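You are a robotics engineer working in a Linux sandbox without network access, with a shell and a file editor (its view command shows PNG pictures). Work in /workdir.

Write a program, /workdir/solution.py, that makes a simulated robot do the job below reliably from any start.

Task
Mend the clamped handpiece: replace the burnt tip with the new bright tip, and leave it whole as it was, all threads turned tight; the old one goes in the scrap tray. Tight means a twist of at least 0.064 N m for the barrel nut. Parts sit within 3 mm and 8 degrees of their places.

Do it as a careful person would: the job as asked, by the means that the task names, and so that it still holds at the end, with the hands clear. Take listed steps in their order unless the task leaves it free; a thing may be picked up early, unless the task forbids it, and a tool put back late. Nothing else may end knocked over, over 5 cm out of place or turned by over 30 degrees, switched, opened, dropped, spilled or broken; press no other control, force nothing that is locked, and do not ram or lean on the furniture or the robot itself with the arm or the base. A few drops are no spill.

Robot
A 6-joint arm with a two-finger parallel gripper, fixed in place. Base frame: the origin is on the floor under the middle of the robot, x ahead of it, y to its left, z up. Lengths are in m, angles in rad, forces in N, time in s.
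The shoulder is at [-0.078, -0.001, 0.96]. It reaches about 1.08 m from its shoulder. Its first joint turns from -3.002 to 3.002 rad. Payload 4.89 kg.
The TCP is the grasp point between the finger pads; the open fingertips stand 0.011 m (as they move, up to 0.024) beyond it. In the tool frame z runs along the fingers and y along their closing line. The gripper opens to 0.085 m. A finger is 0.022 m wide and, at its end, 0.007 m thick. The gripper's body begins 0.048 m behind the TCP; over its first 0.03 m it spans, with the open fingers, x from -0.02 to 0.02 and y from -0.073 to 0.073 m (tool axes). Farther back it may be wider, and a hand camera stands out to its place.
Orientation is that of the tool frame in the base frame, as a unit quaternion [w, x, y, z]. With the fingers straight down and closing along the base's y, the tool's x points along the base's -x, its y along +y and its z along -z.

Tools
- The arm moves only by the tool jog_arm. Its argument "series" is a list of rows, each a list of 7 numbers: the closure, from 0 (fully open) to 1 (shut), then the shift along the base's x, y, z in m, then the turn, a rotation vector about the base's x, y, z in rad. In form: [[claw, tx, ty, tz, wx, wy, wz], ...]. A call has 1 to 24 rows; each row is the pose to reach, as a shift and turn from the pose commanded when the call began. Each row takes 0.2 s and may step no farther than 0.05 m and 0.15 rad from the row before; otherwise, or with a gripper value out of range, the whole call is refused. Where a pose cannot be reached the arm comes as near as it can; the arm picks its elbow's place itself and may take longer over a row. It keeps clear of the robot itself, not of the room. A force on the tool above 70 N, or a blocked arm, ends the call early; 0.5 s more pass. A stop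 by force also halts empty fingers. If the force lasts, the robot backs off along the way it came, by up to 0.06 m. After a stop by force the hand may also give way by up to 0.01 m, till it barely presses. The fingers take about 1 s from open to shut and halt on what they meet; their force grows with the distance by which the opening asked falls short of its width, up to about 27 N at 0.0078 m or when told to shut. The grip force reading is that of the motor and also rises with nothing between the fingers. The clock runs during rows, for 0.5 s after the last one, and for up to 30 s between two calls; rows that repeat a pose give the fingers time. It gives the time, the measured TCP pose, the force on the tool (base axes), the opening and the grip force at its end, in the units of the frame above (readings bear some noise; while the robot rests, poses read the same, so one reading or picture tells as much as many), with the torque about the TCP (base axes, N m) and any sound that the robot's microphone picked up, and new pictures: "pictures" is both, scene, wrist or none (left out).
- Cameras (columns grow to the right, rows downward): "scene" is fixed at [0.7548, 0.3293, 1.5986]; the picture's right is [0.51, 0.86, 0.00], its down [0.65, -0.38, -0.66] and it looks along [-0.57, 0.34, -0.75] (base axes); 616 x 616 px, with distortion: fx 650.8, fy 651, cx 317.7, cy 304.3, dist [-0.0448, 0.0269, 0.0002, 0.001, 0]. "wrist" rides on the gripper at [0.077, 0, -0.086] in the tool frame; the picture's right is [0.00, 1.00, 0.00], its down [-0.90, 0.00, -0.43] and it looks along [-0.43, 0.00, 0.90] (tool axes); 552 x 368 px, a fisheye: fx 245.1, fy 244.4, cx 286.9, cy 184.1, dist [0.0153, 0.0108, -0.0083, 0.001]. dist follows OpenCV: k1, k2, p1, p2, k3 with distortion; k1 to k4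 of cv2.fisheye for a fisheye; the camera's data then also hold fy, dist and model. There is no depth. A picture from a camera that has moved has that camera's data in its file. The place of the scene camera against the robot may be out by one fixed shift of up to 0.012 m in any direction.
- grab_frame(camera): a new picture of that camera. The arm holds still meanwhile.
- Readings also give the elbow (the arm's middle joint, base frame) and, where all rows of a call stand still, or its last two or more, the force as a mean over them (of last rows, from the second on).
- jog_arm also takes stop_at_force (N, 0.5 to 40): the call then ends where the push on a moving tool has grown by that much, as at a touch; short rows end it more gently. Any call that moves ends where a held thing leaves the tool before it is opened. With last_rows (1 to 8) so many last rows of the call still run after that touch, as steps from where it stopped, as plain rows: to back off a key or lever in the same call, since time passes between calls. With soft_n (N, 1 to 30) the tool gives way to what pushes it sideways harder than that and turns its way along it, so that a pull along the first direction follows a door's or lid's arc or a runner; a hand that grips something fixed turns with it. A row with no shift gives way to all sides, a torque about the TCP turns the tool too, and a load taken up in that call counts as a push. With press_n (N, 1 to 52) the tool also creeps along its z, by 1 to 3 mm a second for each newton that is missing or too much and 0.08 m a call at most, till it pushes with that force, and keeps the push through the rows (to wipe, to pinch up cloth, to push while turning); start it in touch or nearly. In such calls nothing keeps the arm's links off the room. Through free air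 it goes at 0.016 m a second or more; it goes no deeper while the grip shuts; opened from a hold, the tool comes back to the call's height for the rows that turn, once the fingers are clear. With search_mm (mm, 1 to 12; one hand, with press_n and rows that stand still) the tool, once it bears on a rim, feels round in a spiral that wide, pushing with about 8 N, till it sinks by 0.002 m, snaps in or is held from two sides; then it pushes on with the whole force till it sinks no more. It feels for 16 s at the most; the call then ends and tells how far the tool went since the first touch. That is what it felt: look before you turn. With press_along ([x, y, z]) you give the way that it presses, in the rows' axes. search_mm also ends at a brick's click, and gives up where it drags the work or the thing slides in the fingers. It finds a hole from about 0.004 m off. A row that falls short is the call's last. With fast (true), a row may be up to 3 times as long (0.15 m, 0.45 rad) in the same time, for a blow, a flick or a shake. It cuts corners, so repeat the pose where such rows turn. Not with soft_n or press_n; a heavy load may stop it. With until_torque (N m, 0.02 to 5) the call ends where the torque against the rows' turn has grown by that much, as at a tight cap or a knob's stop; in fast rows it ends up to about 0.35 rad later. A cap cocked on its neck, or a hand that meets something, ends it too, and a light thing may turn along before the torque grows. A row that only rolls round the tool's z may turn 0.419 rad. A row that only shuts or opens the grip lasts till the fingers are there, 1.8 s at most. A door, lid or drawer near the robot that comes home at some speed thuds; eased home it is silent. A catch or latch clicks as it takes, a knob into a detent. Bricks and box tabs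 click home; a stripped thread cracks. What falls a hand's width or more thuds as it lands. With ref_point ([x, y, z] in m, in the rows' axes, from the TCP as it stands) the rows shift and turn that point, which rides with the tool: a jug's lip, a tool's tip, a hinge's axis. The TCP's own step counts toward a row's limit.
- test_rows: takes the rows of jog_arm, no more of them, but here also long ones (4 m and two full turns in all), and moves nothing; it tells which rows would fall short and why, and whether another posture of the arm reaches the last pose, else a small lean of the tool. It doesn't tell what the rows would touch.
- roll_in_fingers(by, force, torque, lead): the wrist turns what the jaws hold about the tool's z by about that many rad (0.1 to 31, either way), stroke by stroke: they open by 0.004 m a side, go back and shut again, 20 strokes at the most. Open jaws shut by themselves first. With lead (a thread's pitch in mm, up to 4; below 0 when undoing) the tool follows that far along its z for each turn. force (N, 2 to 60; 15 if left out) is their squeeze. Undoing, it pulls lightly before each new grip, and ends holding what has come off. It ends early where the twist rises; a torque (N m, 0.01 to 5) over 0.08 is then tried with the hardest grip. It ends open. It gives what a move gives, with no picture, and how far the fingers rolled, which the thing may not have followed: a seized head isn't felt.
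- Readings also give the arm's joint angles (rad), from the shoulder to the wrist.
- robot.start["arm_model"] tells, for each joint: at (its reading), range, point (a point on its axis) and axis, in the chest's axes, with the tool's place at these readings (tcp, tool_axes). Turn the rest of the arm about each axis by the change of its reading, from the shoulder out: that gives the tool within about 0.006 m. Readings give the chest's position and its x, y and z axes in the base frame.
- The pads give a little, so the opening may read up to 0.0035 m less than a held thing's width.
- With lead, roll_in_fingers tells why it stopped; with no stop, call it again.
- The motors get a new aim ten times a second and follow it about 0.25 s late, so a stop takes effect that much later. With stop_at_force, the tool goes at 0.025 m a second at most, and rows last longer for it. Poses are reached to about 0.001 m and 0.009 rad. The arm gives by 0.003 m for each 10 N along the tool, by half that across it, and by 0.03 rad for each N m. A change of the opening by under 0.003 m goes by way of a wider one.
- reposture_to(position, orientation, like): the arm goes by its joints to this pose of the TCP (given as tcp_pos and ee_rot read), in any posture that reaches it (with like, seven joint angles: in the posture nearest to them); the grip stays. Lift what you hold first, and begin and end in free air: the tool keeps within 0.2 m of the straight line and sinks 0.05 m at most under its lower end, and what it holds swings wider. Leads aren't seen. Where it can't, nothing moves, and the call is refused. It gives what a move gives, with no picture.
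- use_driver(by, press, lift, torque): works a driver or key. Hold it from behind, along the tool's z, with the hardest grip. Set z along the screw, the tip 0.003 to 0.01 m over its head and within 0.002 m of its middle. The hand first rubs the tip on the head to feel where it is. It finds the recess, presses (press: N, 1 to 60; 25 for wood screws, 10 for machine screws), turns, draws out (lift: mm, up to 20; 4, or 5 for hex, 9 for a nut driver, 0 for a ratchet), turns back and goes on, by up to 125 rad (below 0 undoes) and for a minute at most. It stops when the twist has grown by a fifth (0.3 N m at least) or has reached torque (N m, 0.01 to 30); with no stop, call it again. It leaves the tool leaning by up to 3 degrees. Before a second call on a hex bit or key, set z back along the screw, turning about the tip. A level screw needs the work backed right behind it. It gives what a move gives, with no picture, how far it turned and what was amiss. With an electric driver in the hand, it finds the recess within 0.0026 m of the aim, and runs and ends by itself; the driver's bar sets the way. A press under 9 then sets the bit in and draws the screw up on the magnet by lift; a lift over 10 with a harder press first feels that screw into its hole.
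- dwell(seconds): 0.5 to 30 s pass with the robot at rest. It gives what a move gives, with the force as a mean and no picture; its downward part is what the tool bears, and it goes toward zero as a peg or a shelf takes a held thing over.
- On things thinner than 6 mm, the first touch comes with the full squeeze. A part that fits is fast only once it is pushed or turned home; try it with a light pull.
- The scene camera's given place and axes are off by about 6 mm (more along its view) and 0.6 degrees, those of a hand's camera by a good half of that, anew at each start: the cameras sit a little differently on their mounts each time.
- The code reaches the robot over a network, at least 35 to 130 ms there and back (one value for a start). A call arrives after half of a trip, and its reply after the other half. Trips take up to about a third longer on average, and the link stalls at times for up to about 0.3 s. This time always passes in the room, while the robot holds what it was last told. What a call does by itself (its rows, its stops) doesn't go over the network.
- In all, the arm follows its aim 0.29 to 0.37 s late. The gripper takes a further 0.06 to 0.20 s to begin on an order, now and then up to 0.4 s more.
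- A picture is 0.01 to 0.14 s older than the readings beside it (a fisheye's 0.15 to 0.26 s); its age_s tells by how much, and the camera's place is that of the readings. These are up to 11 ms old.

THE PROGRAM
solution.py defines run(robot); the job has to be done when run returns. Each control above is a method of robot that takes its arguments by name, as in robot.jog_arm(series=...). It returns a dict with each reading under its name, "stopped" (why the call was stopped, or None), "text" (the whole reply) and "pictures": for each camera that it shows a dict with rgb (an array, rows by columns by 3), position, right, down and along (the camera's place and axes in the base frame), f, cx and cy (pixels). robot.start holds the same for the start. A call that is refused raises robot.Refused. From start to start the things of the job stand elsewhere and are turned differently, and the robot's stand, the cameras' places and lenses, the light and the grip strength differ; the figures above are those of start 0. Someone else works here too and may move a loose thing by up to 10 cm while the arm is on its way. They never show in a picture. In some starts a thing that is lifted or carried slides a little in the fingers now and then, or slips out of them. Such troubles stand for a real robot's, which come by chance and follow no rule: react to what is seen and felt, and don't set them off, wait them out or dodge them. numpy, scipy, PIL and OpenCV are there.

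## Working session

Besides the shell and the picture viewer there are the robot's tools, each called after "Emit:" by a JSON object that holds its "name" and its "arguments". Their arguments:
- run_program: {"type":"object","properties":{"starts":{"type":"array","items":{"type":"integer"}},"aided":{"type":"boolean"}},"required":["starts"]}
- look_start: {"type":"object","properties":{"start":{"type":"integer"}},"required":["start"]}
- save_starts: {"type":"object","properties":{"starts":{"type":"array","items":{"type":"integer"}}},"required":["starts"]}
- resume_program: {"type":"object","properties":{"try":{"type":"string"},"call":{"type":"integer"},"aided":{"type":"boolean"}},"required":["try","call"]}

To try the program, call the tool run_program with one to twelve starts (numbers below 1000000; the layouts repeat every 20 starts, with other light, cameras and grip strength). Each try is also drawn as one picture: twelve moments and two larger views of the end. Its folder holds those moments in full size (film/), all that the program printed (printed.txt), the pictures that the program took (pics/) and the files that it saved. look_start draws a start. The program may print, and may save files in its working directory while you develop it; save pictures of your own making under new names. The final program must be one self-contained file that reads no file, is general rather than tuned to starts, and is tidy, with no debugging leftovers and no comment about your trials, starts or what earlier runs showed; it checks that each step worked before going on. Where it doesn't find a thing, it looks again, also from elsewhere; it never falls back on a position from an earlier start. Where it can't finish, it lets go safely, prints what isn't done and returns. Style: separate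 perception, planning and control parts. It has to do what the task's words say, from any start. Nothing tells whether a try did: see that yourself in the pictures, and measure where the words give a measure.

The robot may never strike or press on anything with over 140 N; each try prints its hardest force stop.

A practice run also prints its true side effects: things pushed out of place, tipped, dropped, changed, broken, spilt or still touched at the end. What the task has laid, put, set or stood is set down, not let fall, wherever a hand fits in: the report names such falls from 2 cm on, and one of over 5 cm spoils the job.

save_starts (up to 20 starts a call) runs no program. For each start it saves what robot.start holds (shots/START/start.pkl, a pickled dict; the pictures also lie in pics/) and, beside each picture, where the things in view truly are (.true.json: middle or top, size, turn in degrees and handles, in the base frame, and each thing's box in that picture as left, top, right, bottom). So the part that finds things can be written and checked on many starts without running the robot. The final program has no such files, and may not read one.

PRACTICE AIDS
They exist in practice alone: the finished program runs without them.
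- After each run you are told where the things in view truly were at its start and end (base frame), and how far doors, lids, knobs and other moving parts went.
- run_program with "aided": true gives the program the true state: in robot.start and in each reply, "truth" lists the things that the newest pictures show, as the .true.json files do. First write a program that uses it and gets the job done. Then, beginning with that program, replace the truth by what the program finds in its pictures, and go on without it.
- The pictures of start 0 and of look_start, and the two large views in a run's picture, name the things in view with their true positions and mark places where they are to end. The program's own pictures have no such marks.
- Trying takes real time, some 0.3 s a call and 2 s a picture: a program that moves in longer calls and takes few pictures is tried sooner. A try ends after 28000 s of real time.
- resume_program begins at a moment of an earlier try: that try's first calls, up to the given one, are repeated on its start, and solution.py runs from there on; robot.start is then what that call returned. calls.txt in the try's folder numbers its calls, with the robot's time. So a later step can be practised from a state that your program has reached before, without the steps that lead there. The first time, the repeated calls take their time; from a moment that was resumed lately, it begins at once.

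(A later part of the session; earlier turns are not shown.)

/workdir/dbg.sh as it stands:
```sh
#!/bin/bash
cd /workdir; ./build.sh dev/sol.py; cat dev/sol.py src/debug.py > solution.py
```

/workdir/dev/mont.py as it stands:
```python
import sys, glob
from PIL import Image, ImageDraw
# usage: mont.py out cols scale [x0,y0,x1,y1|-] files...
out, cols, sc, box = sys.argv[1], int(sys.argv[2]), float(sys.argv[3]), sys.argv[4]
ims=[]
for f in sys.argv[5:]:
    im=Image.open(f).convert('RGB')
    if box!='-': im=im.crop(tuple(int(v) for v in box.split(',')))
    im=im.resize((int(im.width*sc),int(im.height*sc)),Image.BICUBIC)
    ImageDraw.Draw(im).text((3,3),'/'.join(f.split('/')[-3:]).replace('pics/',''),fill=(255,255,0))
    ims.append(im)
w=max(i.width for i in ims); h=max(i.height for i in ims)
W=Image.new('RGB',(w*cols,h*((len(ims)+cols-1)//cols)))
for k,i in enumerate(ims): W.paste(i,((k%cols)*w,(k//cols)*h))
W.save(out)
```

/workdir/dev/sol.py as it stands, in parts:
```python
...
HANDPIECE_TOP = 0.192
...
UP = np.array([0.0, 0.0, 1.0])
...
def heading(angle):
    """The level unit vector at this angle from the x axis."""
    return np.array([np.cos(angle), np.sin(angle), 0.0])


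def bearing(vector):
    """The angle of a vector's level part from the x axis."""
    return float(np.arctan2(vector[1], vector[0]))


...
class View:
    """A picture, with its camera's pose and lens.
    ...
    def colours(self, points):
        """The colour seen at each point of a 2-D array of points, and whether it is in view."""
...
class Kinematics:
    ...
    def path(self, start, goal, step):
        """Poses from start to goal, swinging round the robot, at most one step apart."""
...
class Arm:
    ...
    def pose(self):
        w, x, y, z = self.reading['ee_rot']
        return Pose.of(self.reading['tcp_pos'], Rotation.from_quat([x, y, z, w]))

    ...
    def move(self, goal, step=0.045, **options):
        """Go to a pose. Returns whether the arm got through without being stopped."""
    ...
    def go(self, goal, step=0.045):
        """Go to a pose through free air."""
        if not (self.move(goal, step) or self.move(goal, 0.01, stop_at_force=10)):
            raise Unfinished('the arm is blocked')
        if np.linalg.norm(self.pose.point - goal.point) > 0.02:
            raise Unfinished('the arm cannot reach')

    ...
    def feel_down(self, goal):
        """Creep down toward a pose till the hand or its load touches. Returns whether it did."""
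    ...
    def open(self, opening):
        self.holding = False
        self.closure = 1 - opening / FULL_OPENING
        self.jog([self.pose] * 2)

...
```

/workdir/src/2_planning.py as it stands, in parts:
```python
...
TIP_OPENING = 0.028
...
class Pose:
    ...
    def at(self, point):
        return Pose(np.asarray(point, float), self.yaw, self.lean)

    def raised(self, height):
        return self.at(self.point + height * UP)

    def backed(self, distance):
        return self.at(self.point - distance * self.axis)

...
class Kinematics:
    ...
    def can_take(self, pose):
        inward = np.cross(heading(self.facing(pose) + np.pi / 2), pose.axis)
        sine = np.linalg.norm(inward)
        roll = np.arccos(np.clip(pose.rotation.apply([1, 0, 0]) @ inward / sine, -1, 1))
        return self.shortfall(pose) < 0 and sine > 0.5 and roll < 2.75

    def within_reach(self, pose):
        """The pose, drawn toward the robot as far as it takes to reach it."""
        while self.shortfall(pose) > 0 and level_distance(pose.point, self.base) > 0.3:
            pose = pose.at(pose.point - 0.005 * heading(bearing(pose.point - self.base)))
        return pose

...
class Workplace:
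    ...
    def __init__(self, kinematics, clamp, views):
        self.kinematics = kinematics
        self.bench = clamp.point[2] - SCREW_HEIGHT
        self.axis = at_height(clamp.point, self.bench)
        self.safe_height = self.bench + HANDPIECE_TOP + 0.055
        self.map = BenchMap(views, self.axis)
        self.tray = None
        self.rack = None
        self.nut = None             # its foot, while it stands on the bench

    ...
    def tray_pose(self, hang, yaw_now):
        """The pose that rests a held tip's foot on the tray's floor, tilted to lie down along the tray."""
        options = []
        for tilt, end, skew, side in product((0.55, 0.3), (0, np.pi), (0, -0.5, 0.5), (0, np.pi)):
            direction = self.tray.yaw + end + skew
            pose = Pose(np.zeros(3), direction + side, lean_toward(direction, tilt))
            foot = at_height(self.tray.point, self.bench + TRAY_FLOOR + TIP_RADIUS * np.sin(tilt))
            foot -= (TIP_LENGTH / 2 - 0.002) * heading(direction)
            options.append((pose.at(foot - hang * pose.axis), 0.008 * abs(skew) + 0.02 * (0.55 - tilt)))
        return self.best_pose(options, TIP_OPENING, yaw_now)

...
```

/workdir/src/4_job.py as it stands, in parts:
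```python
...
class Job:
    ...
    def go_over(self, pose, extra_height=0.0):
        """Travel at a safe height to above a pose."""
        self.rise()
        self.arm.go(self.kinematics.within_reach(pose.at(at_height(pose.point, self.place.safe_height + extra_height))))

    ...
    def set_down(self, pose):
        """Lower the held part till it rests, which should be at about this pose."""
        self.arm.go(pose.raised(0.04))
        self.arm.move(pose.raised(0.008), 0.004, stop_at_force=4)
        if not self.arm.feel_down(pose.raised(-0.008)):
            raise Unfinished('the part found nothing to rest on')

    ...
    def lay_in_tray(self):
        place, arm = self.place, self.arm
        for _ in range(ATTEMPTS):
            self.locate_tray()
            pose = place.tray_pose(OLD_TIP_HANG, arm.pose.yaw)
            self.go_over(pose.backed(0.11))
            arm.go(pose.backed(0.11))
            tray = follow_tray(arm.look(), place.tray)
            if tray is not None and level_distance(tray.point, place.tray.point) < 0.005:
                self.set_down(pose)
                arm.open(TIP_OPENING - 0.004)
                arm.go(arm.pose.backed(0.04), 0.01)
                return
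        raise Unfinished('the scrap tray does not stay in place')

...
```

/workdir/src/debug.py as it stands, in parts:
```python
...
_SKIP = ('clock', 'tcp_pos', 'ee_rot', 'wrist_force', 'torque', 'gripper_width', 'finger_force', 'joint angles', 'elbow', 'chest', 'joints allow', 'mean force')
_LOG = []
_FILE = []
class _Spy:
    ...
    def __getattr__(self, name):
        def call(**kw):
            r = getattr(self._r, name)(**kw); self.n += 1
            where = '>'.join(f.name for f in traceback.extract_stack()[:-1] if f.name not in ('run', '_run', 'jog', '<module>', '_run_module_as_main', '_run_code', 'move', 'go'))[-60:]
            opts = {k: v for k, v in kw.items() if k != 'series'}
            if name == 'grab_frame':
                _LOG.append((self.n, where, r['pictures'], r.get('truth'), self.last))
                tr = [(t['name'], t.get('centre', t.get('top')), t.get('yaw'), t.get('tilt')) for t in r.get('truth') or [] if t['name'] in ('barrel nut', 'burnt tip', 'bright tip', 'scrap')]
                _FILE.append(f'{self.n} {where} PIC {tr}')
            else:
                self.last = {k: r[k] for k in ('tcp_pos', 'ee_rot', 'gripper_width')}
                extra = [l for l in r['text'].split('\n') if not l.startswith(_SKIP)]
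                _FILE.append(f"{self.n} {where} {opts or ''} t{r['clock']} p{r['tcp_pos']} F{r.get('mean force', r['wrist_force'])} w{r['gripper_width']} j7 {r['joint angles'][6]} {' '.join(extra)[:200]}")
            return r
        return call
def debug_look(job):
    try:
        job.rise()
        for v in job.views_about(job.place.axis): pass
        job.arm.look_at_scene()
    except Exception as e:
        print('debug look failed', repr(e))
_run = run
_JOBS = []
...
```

```bash
cd /workdir && python3 - <<'E'
import json,glob,pickle,numpy as np
for s in range(20,40):
    f=glob.glob(f'shots/{s}/pics/*scene.true.json')
    if not f: print(s,'none'); continue
    d=json.load(open(f[0]))
    d=d if isinstance(d,list) else d.get('things',d)
    print(s,[(t['name'],t.get('centre',t.get('top')),t.get('yaw')) for t in d])
E
```

```text
20 [('bright tip', [0.438, 0.602, 0.79], 58.0), ('barrel nut', [0.41, 0.679, 0.913], 45.0), ('burnt tip', [0.41, 0.679, 0.931], 45.0), ('scrap', [0.538, 0.646, 0.764], 114.0)]
21 [('bright tip', [0.53, 0.111, 0.79], 7.0), ('barrel nut', [0.57, 0.19, 0.913], 0.0), ('scrap', [0.615, 0.064, 0.764], 133.0)]
22 [('bright tip', [0.734, 0.037, 0.79], 0.0), ('barrel nut', [0.72, 0.19, 0.913], 0.0), ('burnt tip', [0.72, 0.19, 0.931], 0.0), ('scrap', [0.804, 0.176, 0.764], -100.0), ('charger plug', [0.7, 0.345, 0.802], 180.0)]
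23 [('bright tip', [0.551, -0.496, 0.79], -52.0), ('barrel nut', [0.608, -0.339, 0.913], -45.0), ('burnt tip', [0.608, -0.339, 0.931], -45.0), ('scrap', [0.612, -0.424, 0.764], 120.0)]
24 [('bright tip', [0.26, -0.606, 0.79], -77.0), ('barrel nut', [0.39, -0.57, 0.913], -90.0), ('burnt tip', [0.39, -0.57, 0.931], -90.0), ('scrap', [0.385, -0.649, 0.764], 108.0), ('charger plug', [0.545, -0.55, 0.802], 90.0), ('tip rack', [0.255, -0.585, 0.77], -77.0), ('scrap tray', [0.385, -0.649, 0.769], 108.0)]
25 [('bright tip', [0.599, 0.087, 0.79], 7.0), ('barrel nut', [0.62, 0.24, 0.913], 0.0), ('burnt tip', [0.62, 0.24, 0.931], 0.0), ('scrap', [0.706, 0.201, 0.764], 127.0)]
26 [('bright tip', [0.648, 0.181, 0.79], 33.0), ('barrel nut', [0.57, 0.24, 0.913], 0.0), ('burnt tip', [0.57, 0.24, 0.931], 0.0), ('scrap', [0.655, 0.278, 0.764], 18.0), ('tip rack', [0.629, 0.169, 0.77], 33.0), ('scrap tray', [0.655, 0.278, 0.769], 18.0), ('charger plug', [0.55, 0.395, 0.802], 180.0)]
27 [('bright tip', [0.399, 0.536, 0.79], 53.0), ('barrel nut', [0.269, 0.608, 0.913], 45.0), ('burnt tip', [0.269, 0.608, 0.931], 45.0), ('scrap', [0.344, 0.658, 0.764], 9.0)]
28 [('bright tip', [0.592, 0.084, 0.79], -11.0), ('barrel nut', [0.62, 0.24, 0.913], 0.0), ('burnt tip', [0.62, 0.24, 0.931], 0.0), ('scrap', [0.697, 0.146, 0.764], 147.0)]
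29 [('bright tip', [0.684, 0.106, 0.79], 20.0), ('barrel nut', [0.72, 0.19, 0.913], 0.0), ('scrap', [0.76, 0.117, 0.764], 4.0)]
30 [('bright tip', [0.78, 0.127, 0.79], 1.0), ('barrel nut', [0.72, 0.19, 0.913], 0.0), ('burnt tip', [0.72, 0.19, 0.931], 0.0), ('scrap', [0.763, 0.046, 0.764], -85.0)]
31 [('bright tip', [0.539, 0.019, 0.79], 31.0), ('barrel nut', [0.57, 0.14, 0.913], 0.0), ('burnt tip', [0.57, 0.14, 0.931], 0.0), ('scrap', [0.653, 0.184, 0.764], -31.0)]
32 [('bright tip', [0.456, 0.57, 0.79], 43.0), ('barrel nut', [0.375, 0.644, 0.913], 45.0), ('burnt tip', [0.375, 0.644, 0.931], 45.0), ('scrap', [0.437, 0.719, 0.764], 72.0)]
33 [('bright tip', [0.735, 0.135, 0.79], -37.0), ('barrel nut', [0.77, 0.24, 0.913], 0.0), ('burnt tip', [0.77, 0.24, 0.931], 0.0), ('scrap', [0.855, 0.16, 0.764], 0.0)]
34 [('bright tip', [0.414, 0.556, 0.79], 26.0), ('barrel nut', [0.304, 0.573, 0.913], 45.0), ('burnt tip', [0.304, 0.573, 0.931], 45.0), ('scrap', [0.364, 0.637, 0.764], 127.0), ('tip rack', [0.394, 0.546, 0.77], 26.0), ('scrap tray', [0.364, 0.637, 0.769], 127.0), ('charger plug', [0.18, 0.668, 0.802], -135.0)]
35 [('bright tip', [0.443, 0.589, 0.79], 45.0), ('barrel nut', [0.41, 0.679, 0.913], 45.0), ('burnt tip', [0.41, 0.679, 0.931], 45.0), ('scrap', [0.53, 0.626, 0.764], -71.0), ('charger plug', [0.286, 0.774, 0.802], -135.0)]
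36 [('bright tip', [0.639, 0.065, 0.79], -12.0), ('barrel nut', [0.67, 0.19, 0.913], 0.0), ('burnt tip', [0.67, 0.19, 0.931], 0.0), ('scrap', [0.73, 0.071, 0.764], -130.0)]
37 [('bright tip', [0.763, 0.113, 0.79], -8.0), ('barrel nut', [0.77, 0.24, 0.913], 0.0), ('scrap', [0.852, 0.196, 0.764], 118.0)]
38 [('bright tip', [0.326, 0.681, 0.79], -94.0), ('barrel nut', [0.44, 0.68, 0.913], -90.0), ('burnt tip', [0.44, 0.68, 0.931], -90.0), ('scrap', [0.445, 0.589, 0.764], 146.0), ('parts tray', [0.565, 0.18, 0.766], 92.0), ('brass wool', [0.585, 0.03, 0.776], 90.0), ('brown usb plug', [0.67, 0.129, 0.77], 92.0), ('tip cleaner cup', [0.585, 0.03, 0.772], 90.0), ('phone cell', [0.565, 0.32, 0.763], 86.0), ('solder spool', [0.733, 0.157, 0.784], 34.0)]
39 [('bright tip', [0.678, 0.136, 0.79], -1.0), ('barrel nut', [0.72, 0.24, 0.913], 0.0), ('burnt tip', [0.72, 0.24, 0.931], 0.0), ('scrap', [0.757, 0.14, 0.764], 27.0)]
```

```bash
cd /workdir && ls runs/019_start21/pics runs/019_start21/film && python3 dev/mont.py /tmp/m.png 2 2 100,0,480,260 runs/019_start21/pics/0{79,82,86,89}_wrist.png 2>&1 | tail -2
```

```text
runs/019_start21/film:
00_0s.png
01_9s.png
02_22s.png
03_30s.png
04_102s.png
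05_173s.png
06_242s.png
07_259s.png
08_291s.png
09_308s.png
10_331s.png
11_331s.png

runs/019_start21/pics:
000_scene.json
000_scene.png
000_wrist.json
000_wrist.png
003_wrist.json
003_wrist.png
007_wrist.json
007_wrist.png
010_wrist.json
010_wrist.png
014_wrist.json
014_wrist.png
018_wrist.json
018_wrist.png
021_wrist.json
021_wrist.png
042_wrist.json
042_wrist.png
065_wrist.json
065_wrist.png
070_wrist.json
070_wrist.png
085_wrist.json
085_wrist.png
089_wrist.json
089_wrist.png
092_wrist.json
092_wrist.png
095_wrist.json
095_wrist.png
100_wrist.json
100_wrist.png
103_wrist.json
103_wrist.png
104_scene.json
104_scene.png
    fp = builtins.open(filename, "rb")
FileNotFoundError: [Errno 2] No such file or directory: 'runs/019_start21/pics/079_wrist.png'
```

```bash
cd /workdir && python3 dev/mont.py /tmp/m.png 3 1 - runs/019_start21/pics/{065,070,089,092,095,100}_wrist.png 2>&1 | tail -2
```

```text
(no output)
```

View /tmp/m.png

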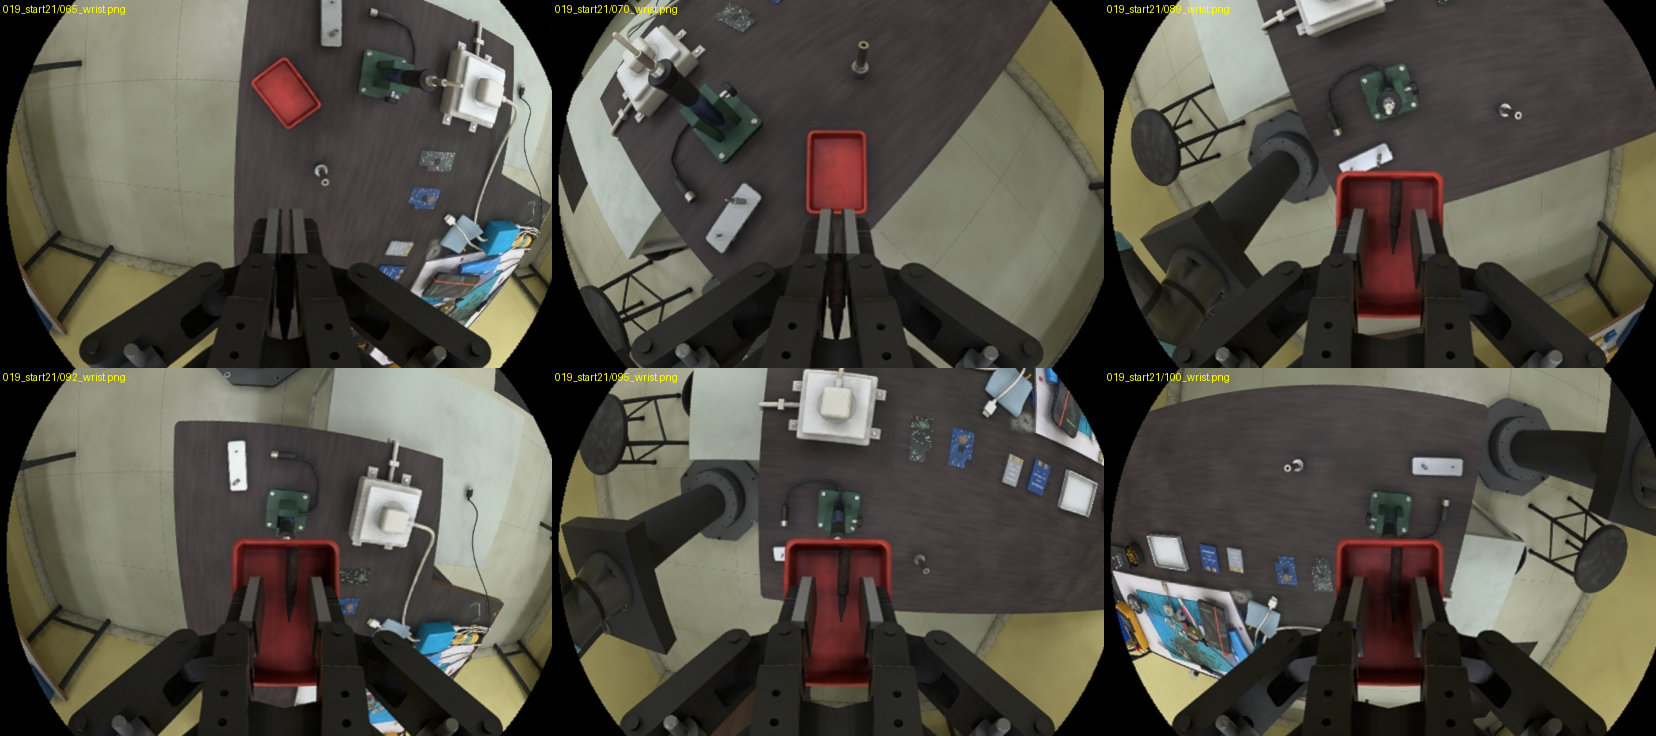

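```bash
cd /workdir && python3 - <<'E'
import sys,pickle,numpy as np,cv2
sys.path.insert(0,'dev')
from sol import *
mount,axis,log=pickle.load(open('runs/019_start21/log.pkl','rb'))
ims=[]
for n,where,pics,truth,last in log:
    if n in (54,59):
        v=View(pics['wrist'],mount)
        a=np.array([0.57,0.19,0.76])
        across=heading(bearing(a-v.position)+np.pi/2)
        zs=np.arange(0.195,0.09,-0.000125); xs=np.arange(-0.025,0.025,0.000125)
        P=a+zs[:,None,None]*UP+xs[None,:,None]*across
        rgb,_=v.colours(P)
        im=np.clip(255*(rgb/255)**0.6,0,255).astype(np.uint8).copy()
        for z in np.arange(0.1,0.195,0.01):
            r=int((0.195-z)/0.000125); cv2.line(im,(0,r),(30,r),(255,255,0),1); cv2.putText(im,f'{z:.2f}',(32,r+4),0,0.45,(255,255,0))
        for x in np.arange(-0.02,0.021,0.005):
            c=int((x+0.025)/0.000125); cv2.line(im,(c,0),(c,15),(255,255,0),1)
        ims.append(im); print(v.position-a)
cv2.imwrite('/tmp/m.png',np.hstack(ims)[...,::-1])
E
```

```text
[ 0.01991478 -0.12834985  0.3346062 ]
[ 0.01915116 -0.15371531  0.24400761]
```

View /tmp/m.png

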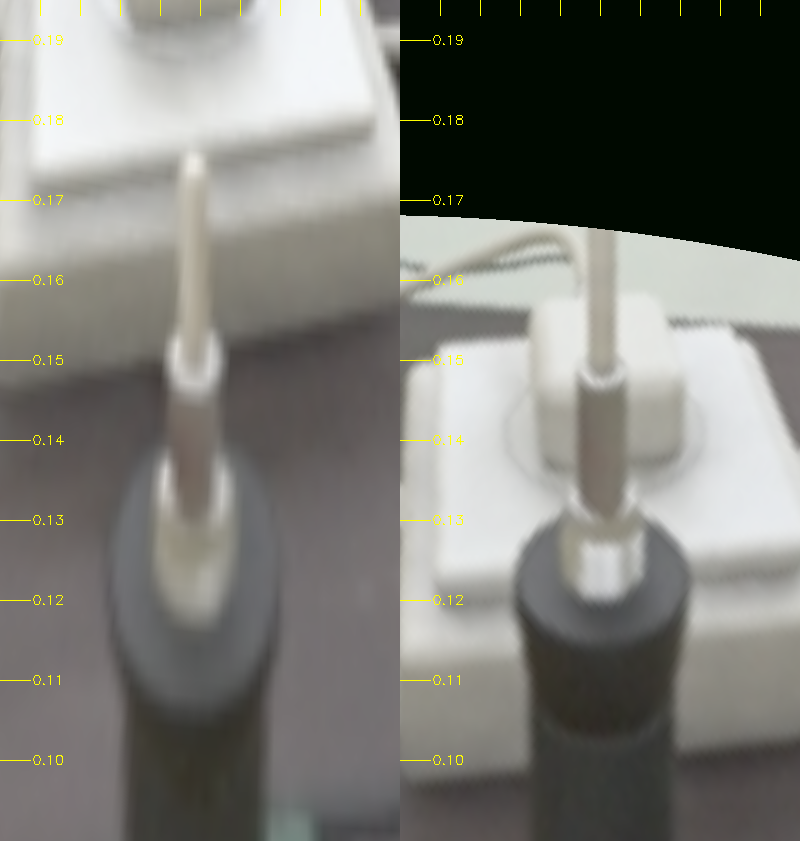

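```bash
cd /workdir && python3 - <<'E'
import re
p='src/2_planning.py'; s=open(p).read()
s=s.replace("""            options.append((pose.at(foot - hang * pose.axis), 0.008 * abs(skew) + 0.02 * (0.55 - tilt)))
""","""            pose = pose.at(foot - hang * pose.axis)
            if self.kinematics.can_take(pose.raised(0.09)):
                options.append((pose, 0.008 * abs(skew) + 0.02 * (0.55 - tilt)))
""")
s=s.replace("self.safe_height = self.bench + HANDPIECE_TOP + 0.055","self.safe_height = self.bench + HANDPIECE_TOP + 0.075")
open(p,'w').write(s)
p='src/4_job.py'; s=open(p).read()
s=s.replace("""            self.go_over(pose.backed(0.11))
            arm.go(pose.backed(0.11))
""","""            look = self.kinematics.within_reach(pose.backed(0.11))
            self.go_over(look)
            arm.go(look)
""")
s=s.replace("arm.open(TIP_OPENING - 0.004)","arm.open(0.014)")
s=s.replace("""        self.arm.go(pose.raised(0.04))
        self.arm.move(pose.raised(0.008), 0.004, stop_at_force=4)
        if not self.arm.feel_down(pose.raised(-0.008)):""","""        self.arm.go(pose.raised(0.06))
        self.arm.move(pose.raised(0.008), 0.004, stop_at_force=4)
        if not self.arm.feel_down(pose.raised(-0.015)):""")
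open(p,'w').write(s)
p='src/debug.py'; s=open(p).read()
s=s.replace("""            r = getattr(self._r, name)(**kw); self.n += 1
""","""            inhand = _INHAND and name == 'jog_arm' and _JOBS and _JOBS[-1].arm.holding
            r = getattr(self._r, name)(**kw, **({'pictures': 'wrist'} if inhand else {})); self.n += 1
""")
s=s.replace("""{' '.join(extra)[:200]}")
""","""{' '.join(extra)[:200]}")
                if inhand:
                    w, x, y, z = r['ee_rot']; R = Rotation.from_quat([x, y, z, w])
                    _LOG.append((self.n, where, r['pictures'], r.get('truth'), self.last))
                    for t in r.get('truth') or []:
                        if t['name'] in ('barrel nut', 'burnt tip', 'bright tip'):
                            d = R.inv().apply(np.array(t['centre']) - r['tcp_pos'])
                            if np.linalg.norm(d) < 0.07:
                                _FILE[-1] += f" INHAND {t['name']} {np.round(d * 1000).astype(int).tolist()} tilt {t.get('tilt')}"
""")
s=s.replace("_LOG = []","_LOG = []\n_INHAND = True")
open(p,'w').write(s)
E
./dbg.sh && python3 -c "import solution"
```

```text
(no output)
```

Emit:
{"name": "run_program", "arguments": {"starts": [22,23,24,25], "aided": true}}

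```text
start 22: the program ran to its end; ended at 547 s after 122 calls; force stops 0; side effects: none; picture: runs/020_start22/film.png
truly, at the start (base frame, m): bright tip middle [0.734, 0.037, 0.79], turned 0.0 degrees; barrel nut middle [0.72, 0.19, 0.913], turned 0.0 degrees; burnt tip middle [0.72, 0.19, 0.931], turned 0.0 degrees; scrap top [0.804, 0.176, 0.764], turned -100.0 degrees; charger plug middle [0.7, 0.345, 0.802], turned 180.0 degrees
truly, at the end (base frame, m): bright tip middle [0.72, 0.19, 0.931], turned 42.0 degrees; barrel nut middle [0.72, 0.19, 0.913], turned 111.0 degrees; burnt tip middle [0.803, 0.18, 0.767], turned -119.0 degrees; scrap top [0.804, 0.176, 0.764], turned -100.0 degrees; charger plug middle [0.7, 0.345, 0.802], turned 180.0 degrees; scrap tray middle [0.804, 0.176, 0.769], turned -100.0 degrees; tip rack middle [0.713, 0.038, 0.77], turned 1.0 degrees; dead board middle [0.83, 0.32, 0.761], turned -174.0 degrees; donor board middle [0.9, 0.32, 0.761], turned -177.0 degrees; charger cord middle [0.833, 0.453, 0.78]; white usb-a plug middle [0.938, 0.4, 0.764], turned 153.0 degrees
Done: the bright tip is fitted, the nut is tight and the burnt tip is in the tray.

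start 23: the program ran to its end; ended at 534 s after 121 calls; force stops 0; side effects: none; picture: runs/020_start23/film.png
truly, at the start (base frame, m): bright tip middle [0.551, -0.496, 0.79], turned -52.0 degrees; barrel nut middle [0.608, -0.339, 0.913], turned -45.0 degrees; burnt tip middle [0.608, -0.339, 0.931], turned -45.0 degrees; scrap top [0.612, -0.424, 0.764], turned 120.0 degrees
truly, at the end (base frame, m): bright tip middle [0.608, -0.339, 0.931], turned 24.0 degrees; barrel nut middle [0.608, -0.339, 0.913], turned -14.0 degrees; burnt tip middle [0.616, -0.425, 0.767], turned 154.0 degrees; scrap top [0.612, -0.424, 0.764], turned 120.0 degrees; charger plug middle [0.704, -0.216, 0.802], turned 135.0 degrees; scrap tray middle [0.612, -0.424, 0.769], turned 120.0 degrees; tip rack middle [0.539, -0.479, 0.77], turned -52.0 degrees; dead board middle [0.778, -0.325, 0.761], turned 141.0 degrees; donor board middle [0.827, -0.375, 0.761], turned 138.0 degrees; charger cord middle [0.875, -0.233, 0.78]; white usb-a plug middle [0.911, -0.345, 0.764], turned 108.0 degrees; phone cell middle [0.898, -0.46, 0.763], turned 131.0 degrees
Done: the bright tip is fitted, the nut is tight and the burnt tip is in the tray.

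start 24: the program ran to its end; ended at 549 s after 126 calls; force stops 0; side effects: none; picture: runs/020_start24/film.png
truly, at the start (base frame, m): bright tip middle [0.26, -0.606, 0.79], turned -77.0 degrees; barrel nut middle [0.39, -0.57, 0.913], turned -90.0 degrees; burnt tip middle [0.39, -0.57, 0.931], turned -90.0 degrees; scrap top [0.385, -0.649, 0.764], turned 108.0 degrees; charger plug middle [0.545, -0.55, 0.802], turned 90.0 degrees; tip rack middle [0.255, -0.585, 0.77], turned -77.0 degrees; scrap tray middle [0.385, -0.649, 0.769], turned 108.0 degrees
truly, at the end (base frame, m): bright tip middle [0.39, -0.57, 0.931], turned -8.0 degrees; barrel nut middle [0.39, -0.57, 0.913], turned -23.0 degrees; burnt tip middle [0.388, -0.647, 0.767], turned 141.0 degrees; scrap top [0.385, -0.649, 0.764], turned 108.0 degrees; charger plug middle [0.545, -0.55, 0.802], turned 90.0 degrees; scrap tray middle [0.385, -0.649, 0.769], turned 108.0 degrees; tip rack middle [0.256, -0.585, 0.77], turned -76.0 degrees; dead board middle [0.52, -0.68, 0.761], turned 96.0 degrees; donor board middle [0.52, -0.75, 0.761], turned 93.0 degrees; charger cord middle [0.654, -0.683, 0.78]; phone cell middle [0.51, -0.86, 0.763], turned 86.0 degrees
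Done: the bright tip is fitted, the nut is tight and the burnt tip is in the tray.

start 25: the program ran to its end; ended at 552 s after 133 calls; force stops 0; side effects: none; picture: runs/020_start25/film.png
truly, at the start (base frame, m): bright tip middle [0.599, 0.087, 0.79], turned 7.0 degrees; barrel nut middle [0.62, 0.24, 0.913], turned 0.0 degrees; burnt tip middle [0.62, 0.24, 0.931], turned 0.0 degrees; scrap top [0.706, 0.201, 0.764], turned 127.0 degrees
truly, at the end (base frame, m): bright tip middle [0.62, 0.24, 0.931], turned 52.0 degrees; barrel nut middle [0.62, 0.24, 0.913], turned 83.0 degrees; burnt tip middle [0.711, 0.204, 0.767], turned -79.0 degrees; scrap top [0.706, 0.201, 0.764], turned 127.0 degrees; charger plug middle [0.6, 0.395, 0.802], turned 180.0 degrees; scrap tray middle [0.706, 0.201, 0.769], turned 127.0 degrees; tip rack middle [0.578, 0.084, 0.77], turned 7.0 degrees; dead board middle [0.73, 0.37, 0.761], turned -174.0 degrees; donor board middle [0.8, 0.37, 0.761], turned -177.0 degrees; charger cord middle [0.733, 0.503, 0.78]; white usb-a plug middle [0.838, 0.45, 0.764], turned 153.0 degrees; phone cell middle [0.91, 0.36, 0.763], turned 176.0 degrees
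Done: the bright tip is fitted, the nut is tight and the burnt tip is in the tray.
```

```bash
cd /workdir && for s in 22 23 24 25; do echo "== $s"; grep -o "^[0-9]* [^ ]*\| w0\.[0-9]*\|INHAND.*" runs/020_start$s/trace.txt | awk '/^[0-9]/{n=$1} /^ w/{w=$1} /INHAND/{printf "%s %s %s%s%s%s t%s | ", n,w,substr($2,1,2),$4,$5,$6,$8}'; echo; done; sed -n '55,200p' runs/020_start22/trace.txt | cut -c1-330
```

```text
== 22
30 w0.0172 ba[0,0,1] t0 | 31 w0.0172 ba[0,0,2] t1 | 32 w0.0172 ba[0,0,2] t0 | 33 w0.0172 ba[0,0,2] t1 | 34 w0.0172 ba[0,0,-1] t0 | 35 w0.0172 ba[0,1,-1] t0 | 37 w0.0172 ba[-1,0,0] t0 | 38 w0.0172 ba[0,0,-1] t0 | 39 w0.0172 ba[0,0,-1] t0 | 40 w0.0172 ba[0,0,-1] t0 | 42 w0.0172 ba[0,0,-1] t0 | 54 w0.0065 bu[0,0,15] t0 | 55 w0.0065 bu[0,0,15] t0 | 56 w0.0065 bu[0,0,15] t0 | 57 w0.0065 bu[-1,0,15] t0 | 58 w0.0065 bu[0,0,15] t0 | 60 w0.0065 bu[0,0,14] t31 | 61 w0.0065 bu[0,0,15] t32 | 62 w0.0065 bu[-1,0,15] t32 | 64 w0.0065 bu[-1,-1,15] t32 | 65 w0.0065 bu[0,0,15] t31 | 66 w0.0065 bu[0,0,15] t31 | 68 w0.0065 bu[-1,0,15] t31 | 88 w0.0065 br[0,0,10] t0 | 89 w0.0065 br[0,0,10] t0 | 90 w0.0065 br[0,0,10] t0 | 91 w0.0065 br[0,0,10] t0 | 92 w0.0065 br[0,-1,10] t0 | 93 w0.0065 br[0,0,10] t0 | 110 w0.0178 ba[1,0,0] t0 | 111 w0.0178 ba[1,0,0] t0 | 112 w0.0178 ba[1,0,0] t0 | 113 w0.0178 br[-1,1,61] t0 | 114 w0.0178 br[0,0,60] t0 | 115 w0.0178 br[1,0,-14] t0 | 
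== 23
30 w0.0176 ba[-1,0,2] t0 | 31 w0.0176 ba[0,0,3] t0 | 32 w0.0176 ba[0,0,2] t0 | 33 w0.0176 ba[0,0,3] t0 | 34 w0.0176 ba[0,0,2] t0 | 35 w0.0176 ba[0,1,2] t0 | 37 w0.0176 ba[1,0,3] t0 | 38 w0.0176 ba[0,0,2] t0 | 39 w0.0176 ba[0,1,3] t0 | 40 w0.0176 ba[0,0,2] t0 | 42 w0.0176 ba[0,0,2] t0 | 52 w0.0063 bu[0,0,15] t0 | 53 w0.0063 bu[0,0,14] t0 | 54 w0.0063 bu[0,1,14] t0 | 55 w0.0063 bu[1,0,15] t0 | 56 w0.0063 bu[1,0,15] t0 | 58 w0.0063 bu[1,0,15] t31 | 59 w0.0063 bu[1,0,14] t31 | 60 w0.0063 bu[0,0,14] t31 | 62 w0.0063 bu[0,0,14] t31 | 63 w0.0063 bu[0,0,15] t31 | 64 w0.0063 bu[1,0,14] t31 | 66 w0.0063 bu[1,0,14] t31 | 88 w0.006 br[0,0,10] t1 | 89 w0.006 br[0,0,10] t1 | 90 w0.006 br[0,0,10] t1 | 91 w0.006 br[0,0,9] t1 | 92 w0.006 br[0,0,9] t0 | 93 w0.006 br[0,1,10] t1 | 94 w0.006 br[0,0,10] t1 | 109 w0.018 ba[2,1,0] t0 | 110 w0.018 ba[2,0,1] t0 | 111 w0.018 ba[2,0,0] t1 | 112 w0.018 br[-1,-1,61] t0 | 113 w0.0176 br[2,1,-14] t0 | 
== 24
31 w0.0181 ba[0,0,2] t0 | 32 w0.0181 ba[0,0,2] t0 | 33 w0.0181 ba[0,0,2] t0 | 34 w0.0175 ba[0,0,2] t0 | 35 w0.0175 ba[-1,0,2] t0 | 36 w0.0175 ba[-1,0,2] t0 | 38 w0.0175 ba[0,0,1] t0 | 39 w0.0175 ba[0,0,2] t0 | 40 w0.0175 ba[-1,1,2] t0 | 41 w0.0175 ba[-1,-1,2] t0 | 43 w0.0175 ba[-1,-1,2] t0 | 52 w0.006 bu[0,0,15] t0 | 53 w0.006 bu[0,0,15] t0 | 54 w0.006 bu[0,0,16] t1 | 55 w0.006 bu[0,0,15] t0 | 56 w0.006 bu[0,0,15] t0 | 58 w0.006 bu[1,0,15] t32 | 59 w0.006 bu[0,0,15] t31 | 60 w0.006 bu[0,0,15] t31 | 62 w0.006 bu[0,0,15] t31 | 63 w0.006 bu[0,0,15] t32 | 64 w0.006 bu[0,0,15] t32 | 66 w0.006 bu[0,0,15] t32 | 90 w0.0064 br[1,0,10] t0 | 91 w0.0064 br[1,1,10] t0 | 92 w0.0064 br[1,0,10] t0 | 93 w0.0061 br[1,0,9] t0 | 94 w0.0061 br[1,0,9] t0 | 95 w0.0061 br[1,0,9] t1 | 96 w0.0061 br[1,-1,9] t1 | 113 w0.018 ba[1,0,0] t0 | 114 w0.018 ba[1,0,0] t0 | 115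 w0.018 ba[1,1,0] t0 | 116 w0.018 br[-1,1,61] t0 | 117 w0.018 br[0,0,60] t0 | 118 w0.018 br[0,0,-14] t0 | 
== 25
33 w0.0172 ba[0,0,1] t0 | 34 w0.0172 ba[0,0,1] t1 | 35 w0.0172 ba[0,0,0] t0 | 36 w0.0172 ba[0,0,2] t0 | 37 w0.0172 ba[0,0,1] t1 | 38 w0.0172 ba[0,0,1] t1 | 40 w0.0172 ba[-1,0,1] t0 | 41 w0.0172 ba[0,0,-1] t0 | 42 w0.0172 ba[0,0,-1] t0 | 43 w0.0172 ba[0,0,-1] t0 | 45 w0.0172 ba[0,0,-1] t0 | 55 w0.0065 bu[0,0,16] t0 | 56 w0.0065 bu[0,0,16] t1 | 57 w0.0065 bu[0,0,16] t0 | 58 w0.0065 bu[0,0,16] t0 | 59 w0.0065 bu[0,0,15] t0 | 61 w0.0065 bu[0,0,16] t31 | 62 w0.0065 bu[0,0,16] t31 | 63 w0.0065 bu[0,0,16] t31 | 65 w0.0065 bu[0,0,15] t31 | 66 w0.0065 bu[0,0,16] t31 | 67 w0.0065 bu[-1,0,16] t32 | 68 w0.0065 bu[-1,0,16] t32 | 70 w0.0065 bu[0,0,16] t32 | 98 w0.0064 br[1,0,10] t0 | 99 w0.0064 br[0,0,9] t0 | 100 w0.0064 br[0,0,9] t0 | 101 w0.0064 br[0,0,10] t0 | 102 w0.0064 br[-1,0,9] t0 | 103 w0.0064 br[0,-1,10] t1 | 104 w0.0064 br[1,0,9] t0 | 120 w0.0177 ba[0,0,0] t0 | 121 w0.017 ba[0,0,0] t0 | 122 w0.017 ba[0,0,1] t0 | 123 w0.017 br[2,1,60] t0 | 124 w0.017 br[-1,0,61] t0 | 125 w0.017 br[0,0,-13] t0 | 
55 scrap_old_tip>pull_old_tip>lift_off_axis {'stop_at_force': 12} t277.8 p[0.7197, 0.1896, 0.9967] F[-0.5, -0.6, -0.2] w0.0065 j7 0.003  INHAND burnt tip [0, 0, 15] tilt 0
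56 scrap_old_tip>pull_old_tip>lift_off_axis {'stop_at_force': 12} t280.3 p[0.721, 0.1904, 1.0221] F[-0.2, -0.5, 0.1] w0.0065 j7 0.005  INHAND burnt tip [0, 0, 15] tilt 0
57 lay_in_tray>locate_tray>locate>views_about>look_over>go_over  t281.6 p[0.8524, 0.1797, 1.0267] F[-0.2, -0.3, -1.0] w0.0065 j7 -0.024  INHAND burnt tip [-1, 0, 15] tilt 0
58 ip>lay_in_tray>locate_tray>locate>views_about>look_over>look  t282.7 p[0.8527, 0.1793, 1.0267] F[0.26, 0.19, -0.01] w0.0065 j7 -0.026  INHAND burnt tip [0, 0, 15] tilt 0
59 ip>lay_in_tray>locate_tray>locate>views_about>look_over>look PIC [('bright tip', [0.734, 0.037, 0.79], 0.0, 0), ('barrel nut', [0.818, 0.066, 0.787], 104.0, 0), ('burnt tip', [0.853, 0.179, 1.012], -7.0, 0), ('scrap', [0.804, 0.176, 0.764], -100.0, None)]
60 scrap_old_tip>lay_in_tray>go_over  t286.5 p[0.7938, 0.1309, 1.0285] F[0.3, 0.2, -0.1] w0.0065 j7 0.513  INHAND burnt tip [0, 0, 14] tilt 31
61 scrap_old_tip>lay_in_tray  t288.0 p[0.8391, 0.1384, 0.891] F[-0.9, 0.5, -0.5] w0.0065 j7 0.531  INHAND burnt tip [0, 0, 15] tilt 32
62 scrap_old_tip>lay_in_tray>look  t289.1 p[0.8388, 0.1385, 0.8909] F[-0.22, -0.11, -0.06] w0.0065 j7 0.531  INHAND burnt tip [-1, 0, 15] tilt 32
63 scrap_old_tip>lay_in_tray>look PIC [('bright tip', [0.734, 0.037, 0.79], 0.0, 0), ('barrel nut', [0.818, 0.066, 0.787], 104.0, 0), ('burnt tip', [0.833, 0.143, 0.878], -56.0, 32), ('scrap', [0.804, 0.176, 0.764], -100.0, None)]
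64 scrap_old_tip>lay_in_tray>set_down  t290.6 p[0.8042, 0.1757, 0.8573] F[0.4, -0.9, -0.6] w0.0065 j7 0.562  INHAND burnt tip [-1, -1, 15] tilt 32
65 scrap_old_tip>lay_in_tray>set_down {'stop_at_force': 4} t294.1 p[0.805, 0.1742, 0.8042] F[-0.2, 0.0, 0.0] w0.0065 j7 0.557  INHAND burnt tip [0, 0, 15] tilt 31
66 scrap_old_tip>lay_in_tray>set_down>feel_down {'stop_at_force': 2.5} t298.6 p[0.804, 0.1755, 0.7968] F[-0.7, -0.9, 1.2] w0.0065 j7 0.564 stopped in row 19: the force on the tool changed by as much as was asked; the commanded pose now lies on the row's line, as far along as the tool got INHAND burnt tip [0, 0, 15] tilt 31
67 scrap_old_tip>lay_in_tray>set_down>feel_down {'seconds': 0.5} t299.6 p[0.804, 0.1754, 0.7968] F[-0.07, 0.3, 0.63] w0.0065 j7 0.564 
68 scrap_old_tip>lay_in_tray>set_down>feel_down {'stop_at_force': 2.5} t301.3 p[0.8035, 0.1755, 0.7968] F[0.5, 0.0, 0.5] w0.0065 j7 0.564 stopped in row 5: the force on the tool changed by as much as was asked; the commanded pose now lies on the row's line, as far along as the tool got INHAND burnt tip [-1, 0, 15] tilt 31
69 scrap_old_tip>lay_in_tray>set_down>feel_down {'seconds': 0.5} t302.4 p[0.8035, 0.1755, 0.7969] F[-0.14, 0.13, 0.76] w0.0065 j7 0.564 
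70 scrap_old_tip>lay_in_tray>open  t303.7 p[0.8036, 0.1755, 0.7968] F[-0.29, 0.08, 0.16] w0.014 j7 0.56 
71 scrap_old_tip>lay_in_tray  t305.4 p[0.8195, 0.1626, 0.8307] F[0.9, -0.3, 0.9] w0.014 j7 0.548 
72 scrap_old_tip>look_over>go_over>rise  t306.3 p[0.8201, 0.1614, 0.8613] F[0.6, 0.0, 0.0] w0.014 j7 0.546 
73 scrap_old_tip>look_over>go_over>rise  t307.8 p[0.7946, 0.1598, 1.0259] F[-0.2, 0.5, 1.3] w0.014 j7 0.545 
74 scrap_old_tip>look_over>go_over  t309.8 p[0.8432, 0.1435, 1.0294] F[-0.6, 0.8, 0.8] w0.014 j7 0.691 
75 scrap_old_tip>look_over>look  t310.9 p[0.8434, 0.1434, 1.0292] F[0.26, 0.11, 0.05] w0.014 j7 0.691 
76 scrap_old_tip>look_over>look PIC [('bright tip', [0.734, 0.037, 0.79], 0.0, 0), ('barrel nut', [0.818, 0.066, 0.787], 104.0, 0), ('burnt tip', [0.803, 0.18, 0.767], -119.0, 89), ('scrap', [0.804, 0.176, 0.764], -100.0, None)]
77 new_tip>pick_up_new_tip>locate>views_about>look_over>go_over  t312.9 p[0.7502, 0.0047, 1.0264] F[0.3, 0.3, -0.4] w0.014 j7 0.492 
78 it_new_tip>pick_up_new_tip>locate>views_about>look_over>look  t314.0 p[0.7504, 0.005, 1.0263] F[0.07, 0.32, 0.06] w0.014 j7 0.494 
79 it_new_tip>pick_up_new_tip>locate>views_about>look_over>look PIC [('bright tip', [0.734, 0.037, 0.79], 0.0, 0), ('barrel nut', [0.818, 0.066, 0.787], 104.0, 0), ('burnt tip', [0.803, 0.18, 0.767], -119.0, 89), ('scrap', [0.804, 0.176, 0.764], -100.0, None)]
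80 fit_new_tip>pick_up_new_tip>go_over  t315.4 p[0.7331, 0.036, 1.0285] F[-0.5, -0.3, 0.3] w0.014 j7 0.538 
81 fit_new_tip>pick_up_new_tip>open  t316.9 p[0.7331, 0.0362, 1.0285] F[0.11, 0.27, -0.01] w0.0278 j7 0.538 
82 fit_new_tip>pick_up_new_tip  t318.5 p[0.7344, 0.0377, 0.8838] F[-0.2, -0.7, 0.2] w0.0278 j7 0.538 
83 fit_new_tip>pick_up_new_tip>look  t319.6 p[0.7343, 0.0377, 0.884] F[-0.07, -0.14, 0.29] w0.0278 j7 0.538 
84 fit_new_tip>pick_up_new_tip>look PIC [('bright tip', [0.734, 0.037, 0.79], 0.0, 0), ('barrel nut', [0.818, 0.066, 0.787], 104.0, 0), ('burnt tip', [0.803, 0.18, 0.767], -119.0, 89), ('scrap', [0.804, 0.176, 0.764], -100.0, None)]
85 fit_new_tip>pick_up_new_tip  t320.6 p[0.7337, 0.0379, 0.845] F[0.0, -0.5, -0.8] w0.0278 j7 0.539 
86 fit_new_tip>pick_up_new_tip>approach {'stop_at_force': 8} t323.1 p[0.7341, 0.0379, 0.8002] F[0.1, 0.0, -0.3] w0.0278 j7 0.538 
87 fit_new_tip>pick_up_new_tip>close_on  t325.0 p[0.7341, 0.0378, 0.8003] F[-0.09, -0.11, 0.06] w0.0065 j7 0.538 
88 fit_new_tip>pick_up_new_tip  t327.1 p[0.7349, 0.0384, 0.82] F[0.1, -0.1, 0.0] w0.0065 j7 0.539  INHAND bright tip [0, 0, 10] tilt 0
89 fit_new_tip>thread_on>go_over>rise  t328.2 p[0.7343, 0.0389, 0.8609] F[-0.4, 0.1, 0.1] w0.0065 j7 0.539  INHAND bright tip [0, 0, 10] tilt 0
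90 fit_new_tip>thread_on>go_over>rise  t329.8 p[0.7348, 0.0389, 1.0279] F[-0.3, -0.2, 0.1] w0.0065 j7 0.539  INHAND bright tip [0, 0, 10] tilt 0
91 fit_new_tip>thread_on>go_over  t331.7 p[0.7198, 0.1899, 1.0282] F[-0.3, 0.0, 0.4] w0.0065 j7 0.0  INHAND bright tip [0, 0, 10] tilt 0
92 fit_new_tip>thread_on>approach {'stop_at_force': 8} t334.6 p[0.72, 0.1895, 0.9771] F[0.9, 1.1, 0.1] w0.0065 j7 -0.002  INHAND bright tip [0, -1, 10] tilt 0
93 fit_new_tip>thread_on>search {'press_n': 6, 'search_mm': 4, 'press_along': [0, 0, -1]} t342.4 p[0.72, 0.19, 0.9411] F[-0.62, 0.44, 3.44] w0.0065 j7 0.002 the tool went since the first touch: [0.0001, 0.0005, 0.0] stopped in row 3: it sank and bears again, or is held from two sides; the commanded pose is now the measured one I
94 fit_new_tip>thread_on>search {'seconds': 0.5} t343.5 p[0.72, 0.19, 0.9411] F[-0.52, -0.28, -0.07] w0.0065 j7 0.002 
95 fit_new_tip>open  t345.0 p[0.72, 0.1899, 0.9411] F[0.11, -0.15, 0.1] w0.0281 j7 0.002 
96 t_back>pick_up_nut>locate>views_about>look_over>go_over>rise  t346.1 p[0.7196, 0.1914, 1.0263] F[-0.3, 0.5, -0.5] w0.0281 j7 0.003 
97 ut_nut_back>pick_up_nut>locate>views_about>look_over>go_over  t347.8 p[0.8688, 0.0678, 1.028] F[1.0, -0.2, 0.1] w0.0281 j7 -0.166 
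98 put_nut_back>pick_up_nut>locate>views_about>look_over>look  t348.9 p[0.8687, 0.0679, 1.0276] F[0.14, 0.07, -0.02] w0.0281 j7 -0.164 
99 put_nut_back>pick_up_nut>locate>views_about>look_over>look PIC [('bright tip', [0.72, 0.19, 0.931], 40.0, 0), ('barrel nut', [0.818, 0.066, 0.787], 104.0, 0), ('burnt tip', [0.803, 0.18, 0.767], -119.0, 89), ('scrap', [0.804, 0.176, 0.764], -100.0, None)]
100 put_nut_back>pick_up_nut>go_over  t351.1 p[0.8202, 0.0661, 1.0284] F[0.7, 0.4, -0.1] w0.0281 j7 -0.173 
101 put_nut_back>pick_up_nut>open  t352.6 p[0.8194, 0.0665, 1.0285] F[0.0, 0.16, 0.02] w0.04 j7 -0.171 
102 put_nut_back>pick_up_nut  t354.1 p[0.8198, 0.0663, 0.8854] F[0.7, -0.3, 0.8] w0.04 j7 -0.171 
103 put_nut_back>pick_up_nut>look  t355.2 p[0.8199, 0.0662, 0.8857] F[-0.02, 0.32, -0.06] w0.04 j7 -0.171 
104 put_nut_back>pick_up_nut>look PIC [('bright tip', [0.72, 0.19, 0.931], 40.0, 0), ('barrel nut', [0.818, 0.066, 0.787], 104.0, 0), ('burnt tip', [0.803, 0.18, 0.767], -119.0, 89), ('scrap', [0.804, 0.176, 0.764], -100.0, None)]
105 put_nut_back>pick_up_nut  t356.3 p[0.8183, 0.0649, 0.8477] F[0.3, 0.2, 0.4] w0.04 j7 -0.173 
106 put_nut_back>pick_up_nut>approach {'stop_at_force': 8} t359.6 p[0.8191, 0.0684, 0.7898] F[0.4, 0.1, -0.3] w0.04 j7 -0.169 
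107 put_nut_back>pick_up_nut>approach>settle {'stop_at_force': 10} t360.5 p[0.8187, 0.0676, 0.7879] F[0.2, -0.3, 0.3] w0.04 j7 -0.171 
108 put_nut_back>pick_up_nut>approach>settle {'stop_at_force': 10} t361.4 p[0.8191, 0.0662, 0.7868] F[0.2, 0.2, -1.4] w0.04 j7 -0.173 
109 put_nut_back>pick_up_nut>close_on  t363.3 p[0.8191, 0.0662, 0.7868] F[0.14, 0.04, 0.25] w0.0178 j7 -0.171 
110 put_nut_back>thread_on>go_over>rise  t364.6 p[0.8186, 0.0664, 0.8614] F[-0.5, -0.3, 0.0] w0.0178 j7 -0.171  INHAND barrel nut [1, 0, 0] tilt 0
111 put_nut_back>thread_on>go_over>rise  t366.1 p[0.8208, 0.0667, 1.0265] F[0.4, 0.1, -0.1] w0.0178 j7 -0.171  INHAND barrel nut [1, 0, 0] tilt 0
112 put_nut_back>thread_on>go_over  t367.7 p[0.7194, 0.1908, 1.0269] F[0.6, -0.1, -0.7] w0.0178 j7 0.003  INHAND barrel nut [1, 0, 0] tilt 0
113 put_nut_back>thread_on>approach {'stop_at_force': 8} t370.0 p[0.7186, 0.1886, 0.9919] F[0.4, -0.3, 0.6] w0.0178 j7 0.0  INHAND bright tip [-1, 1, 61] tilt 0 INHAND barrel nut [1, -1, 0] tilt 0
114 put_nut_back>thread_on>approach>settle {'stop_at_force': 10} t370.9 p[0.7196, 0.19, 0.991] F[-0.9, 0.0, -0.2] w0.0178 j7 0.002  INHAND bright tip [0, 0, 60] tilt 0 INHAND barrel nut [2, 0, 0] tilt 0
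115 put_nut_back>thread_on>search {'press_n': 5, 'search_mm': 4, 'press_along': [0, 0, -1]} t380.2 p[0.7208, 0.1897, 0.917] F[0.42, -0.1, 0.5] w0.0178 j7 0.009 the tool went since the first touch: [0.0009, -0.0002, -0.0297] stopped in row 3: it sank and bears again, or is held from two sides; the commanded pose is now the measur
116 put_nut_back>thread_on>search {'seconds': 0.5} t381.3 p[0.7207, 0.1898, 0.917] F[0.57, -0.05, 0.51] w0.0178 j7 0.009 
117 put_nut_back>tighten_nut>roll {'by': 31, 'force': 20, 'lead': np.float64(0.75), 'torque': 0.11} t440.9 p[0.7202, 0.1897, 0.9161] F[0.17, 0.05, 0.09] w0.0271 j7 2.632 fingers rolled: 15.202 strokes: 7
118 put_nut_back>tighten_nut>roll {'by': 31, 'force': 20, 'lead': np.float64(0.75), 'torque': 0.11} t501.1 p[0.7205, 0.1897, 0.9139] F[0.16, -0.03, 0.0] w0.0264 j7 2.625 fingers rolled: 15.708 strokes: 6
119 put_nut_back>tighten_nut>recentre>settle {'stop_at_force': 10} t506.1 p[0.7197, 0.1897, 0.9147] F[0.0, 0.1, -0.4] w0.0264 j7 -0.005 
120 put_nut_back>tighten_nut>roll {'by': 31, 'force': 20, 'lead': np.float64(0.75), 'torque': 0.11} t543.8 p[0.7204, 0.1894, 0.9147] F[-0.04, 0.09, 0.18] w0.0271 j7 -0.003 fingers rolled: 6.702 strokes: 5 stopped: the twist at the wrist rose to the torque asked for
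121 put_nut_back>open  t545.3 p[0.7204, 0.1894, 0.9147] F[-0.09, 0.05, 0.19] w0.0406 j7 -0.003 
122 put_nut_back>rise  t546.6 p[0.7214, 0.1907, 1.0277] F[0.5, 0.3, 0.1] w0.0406 j7 -0.002 
```

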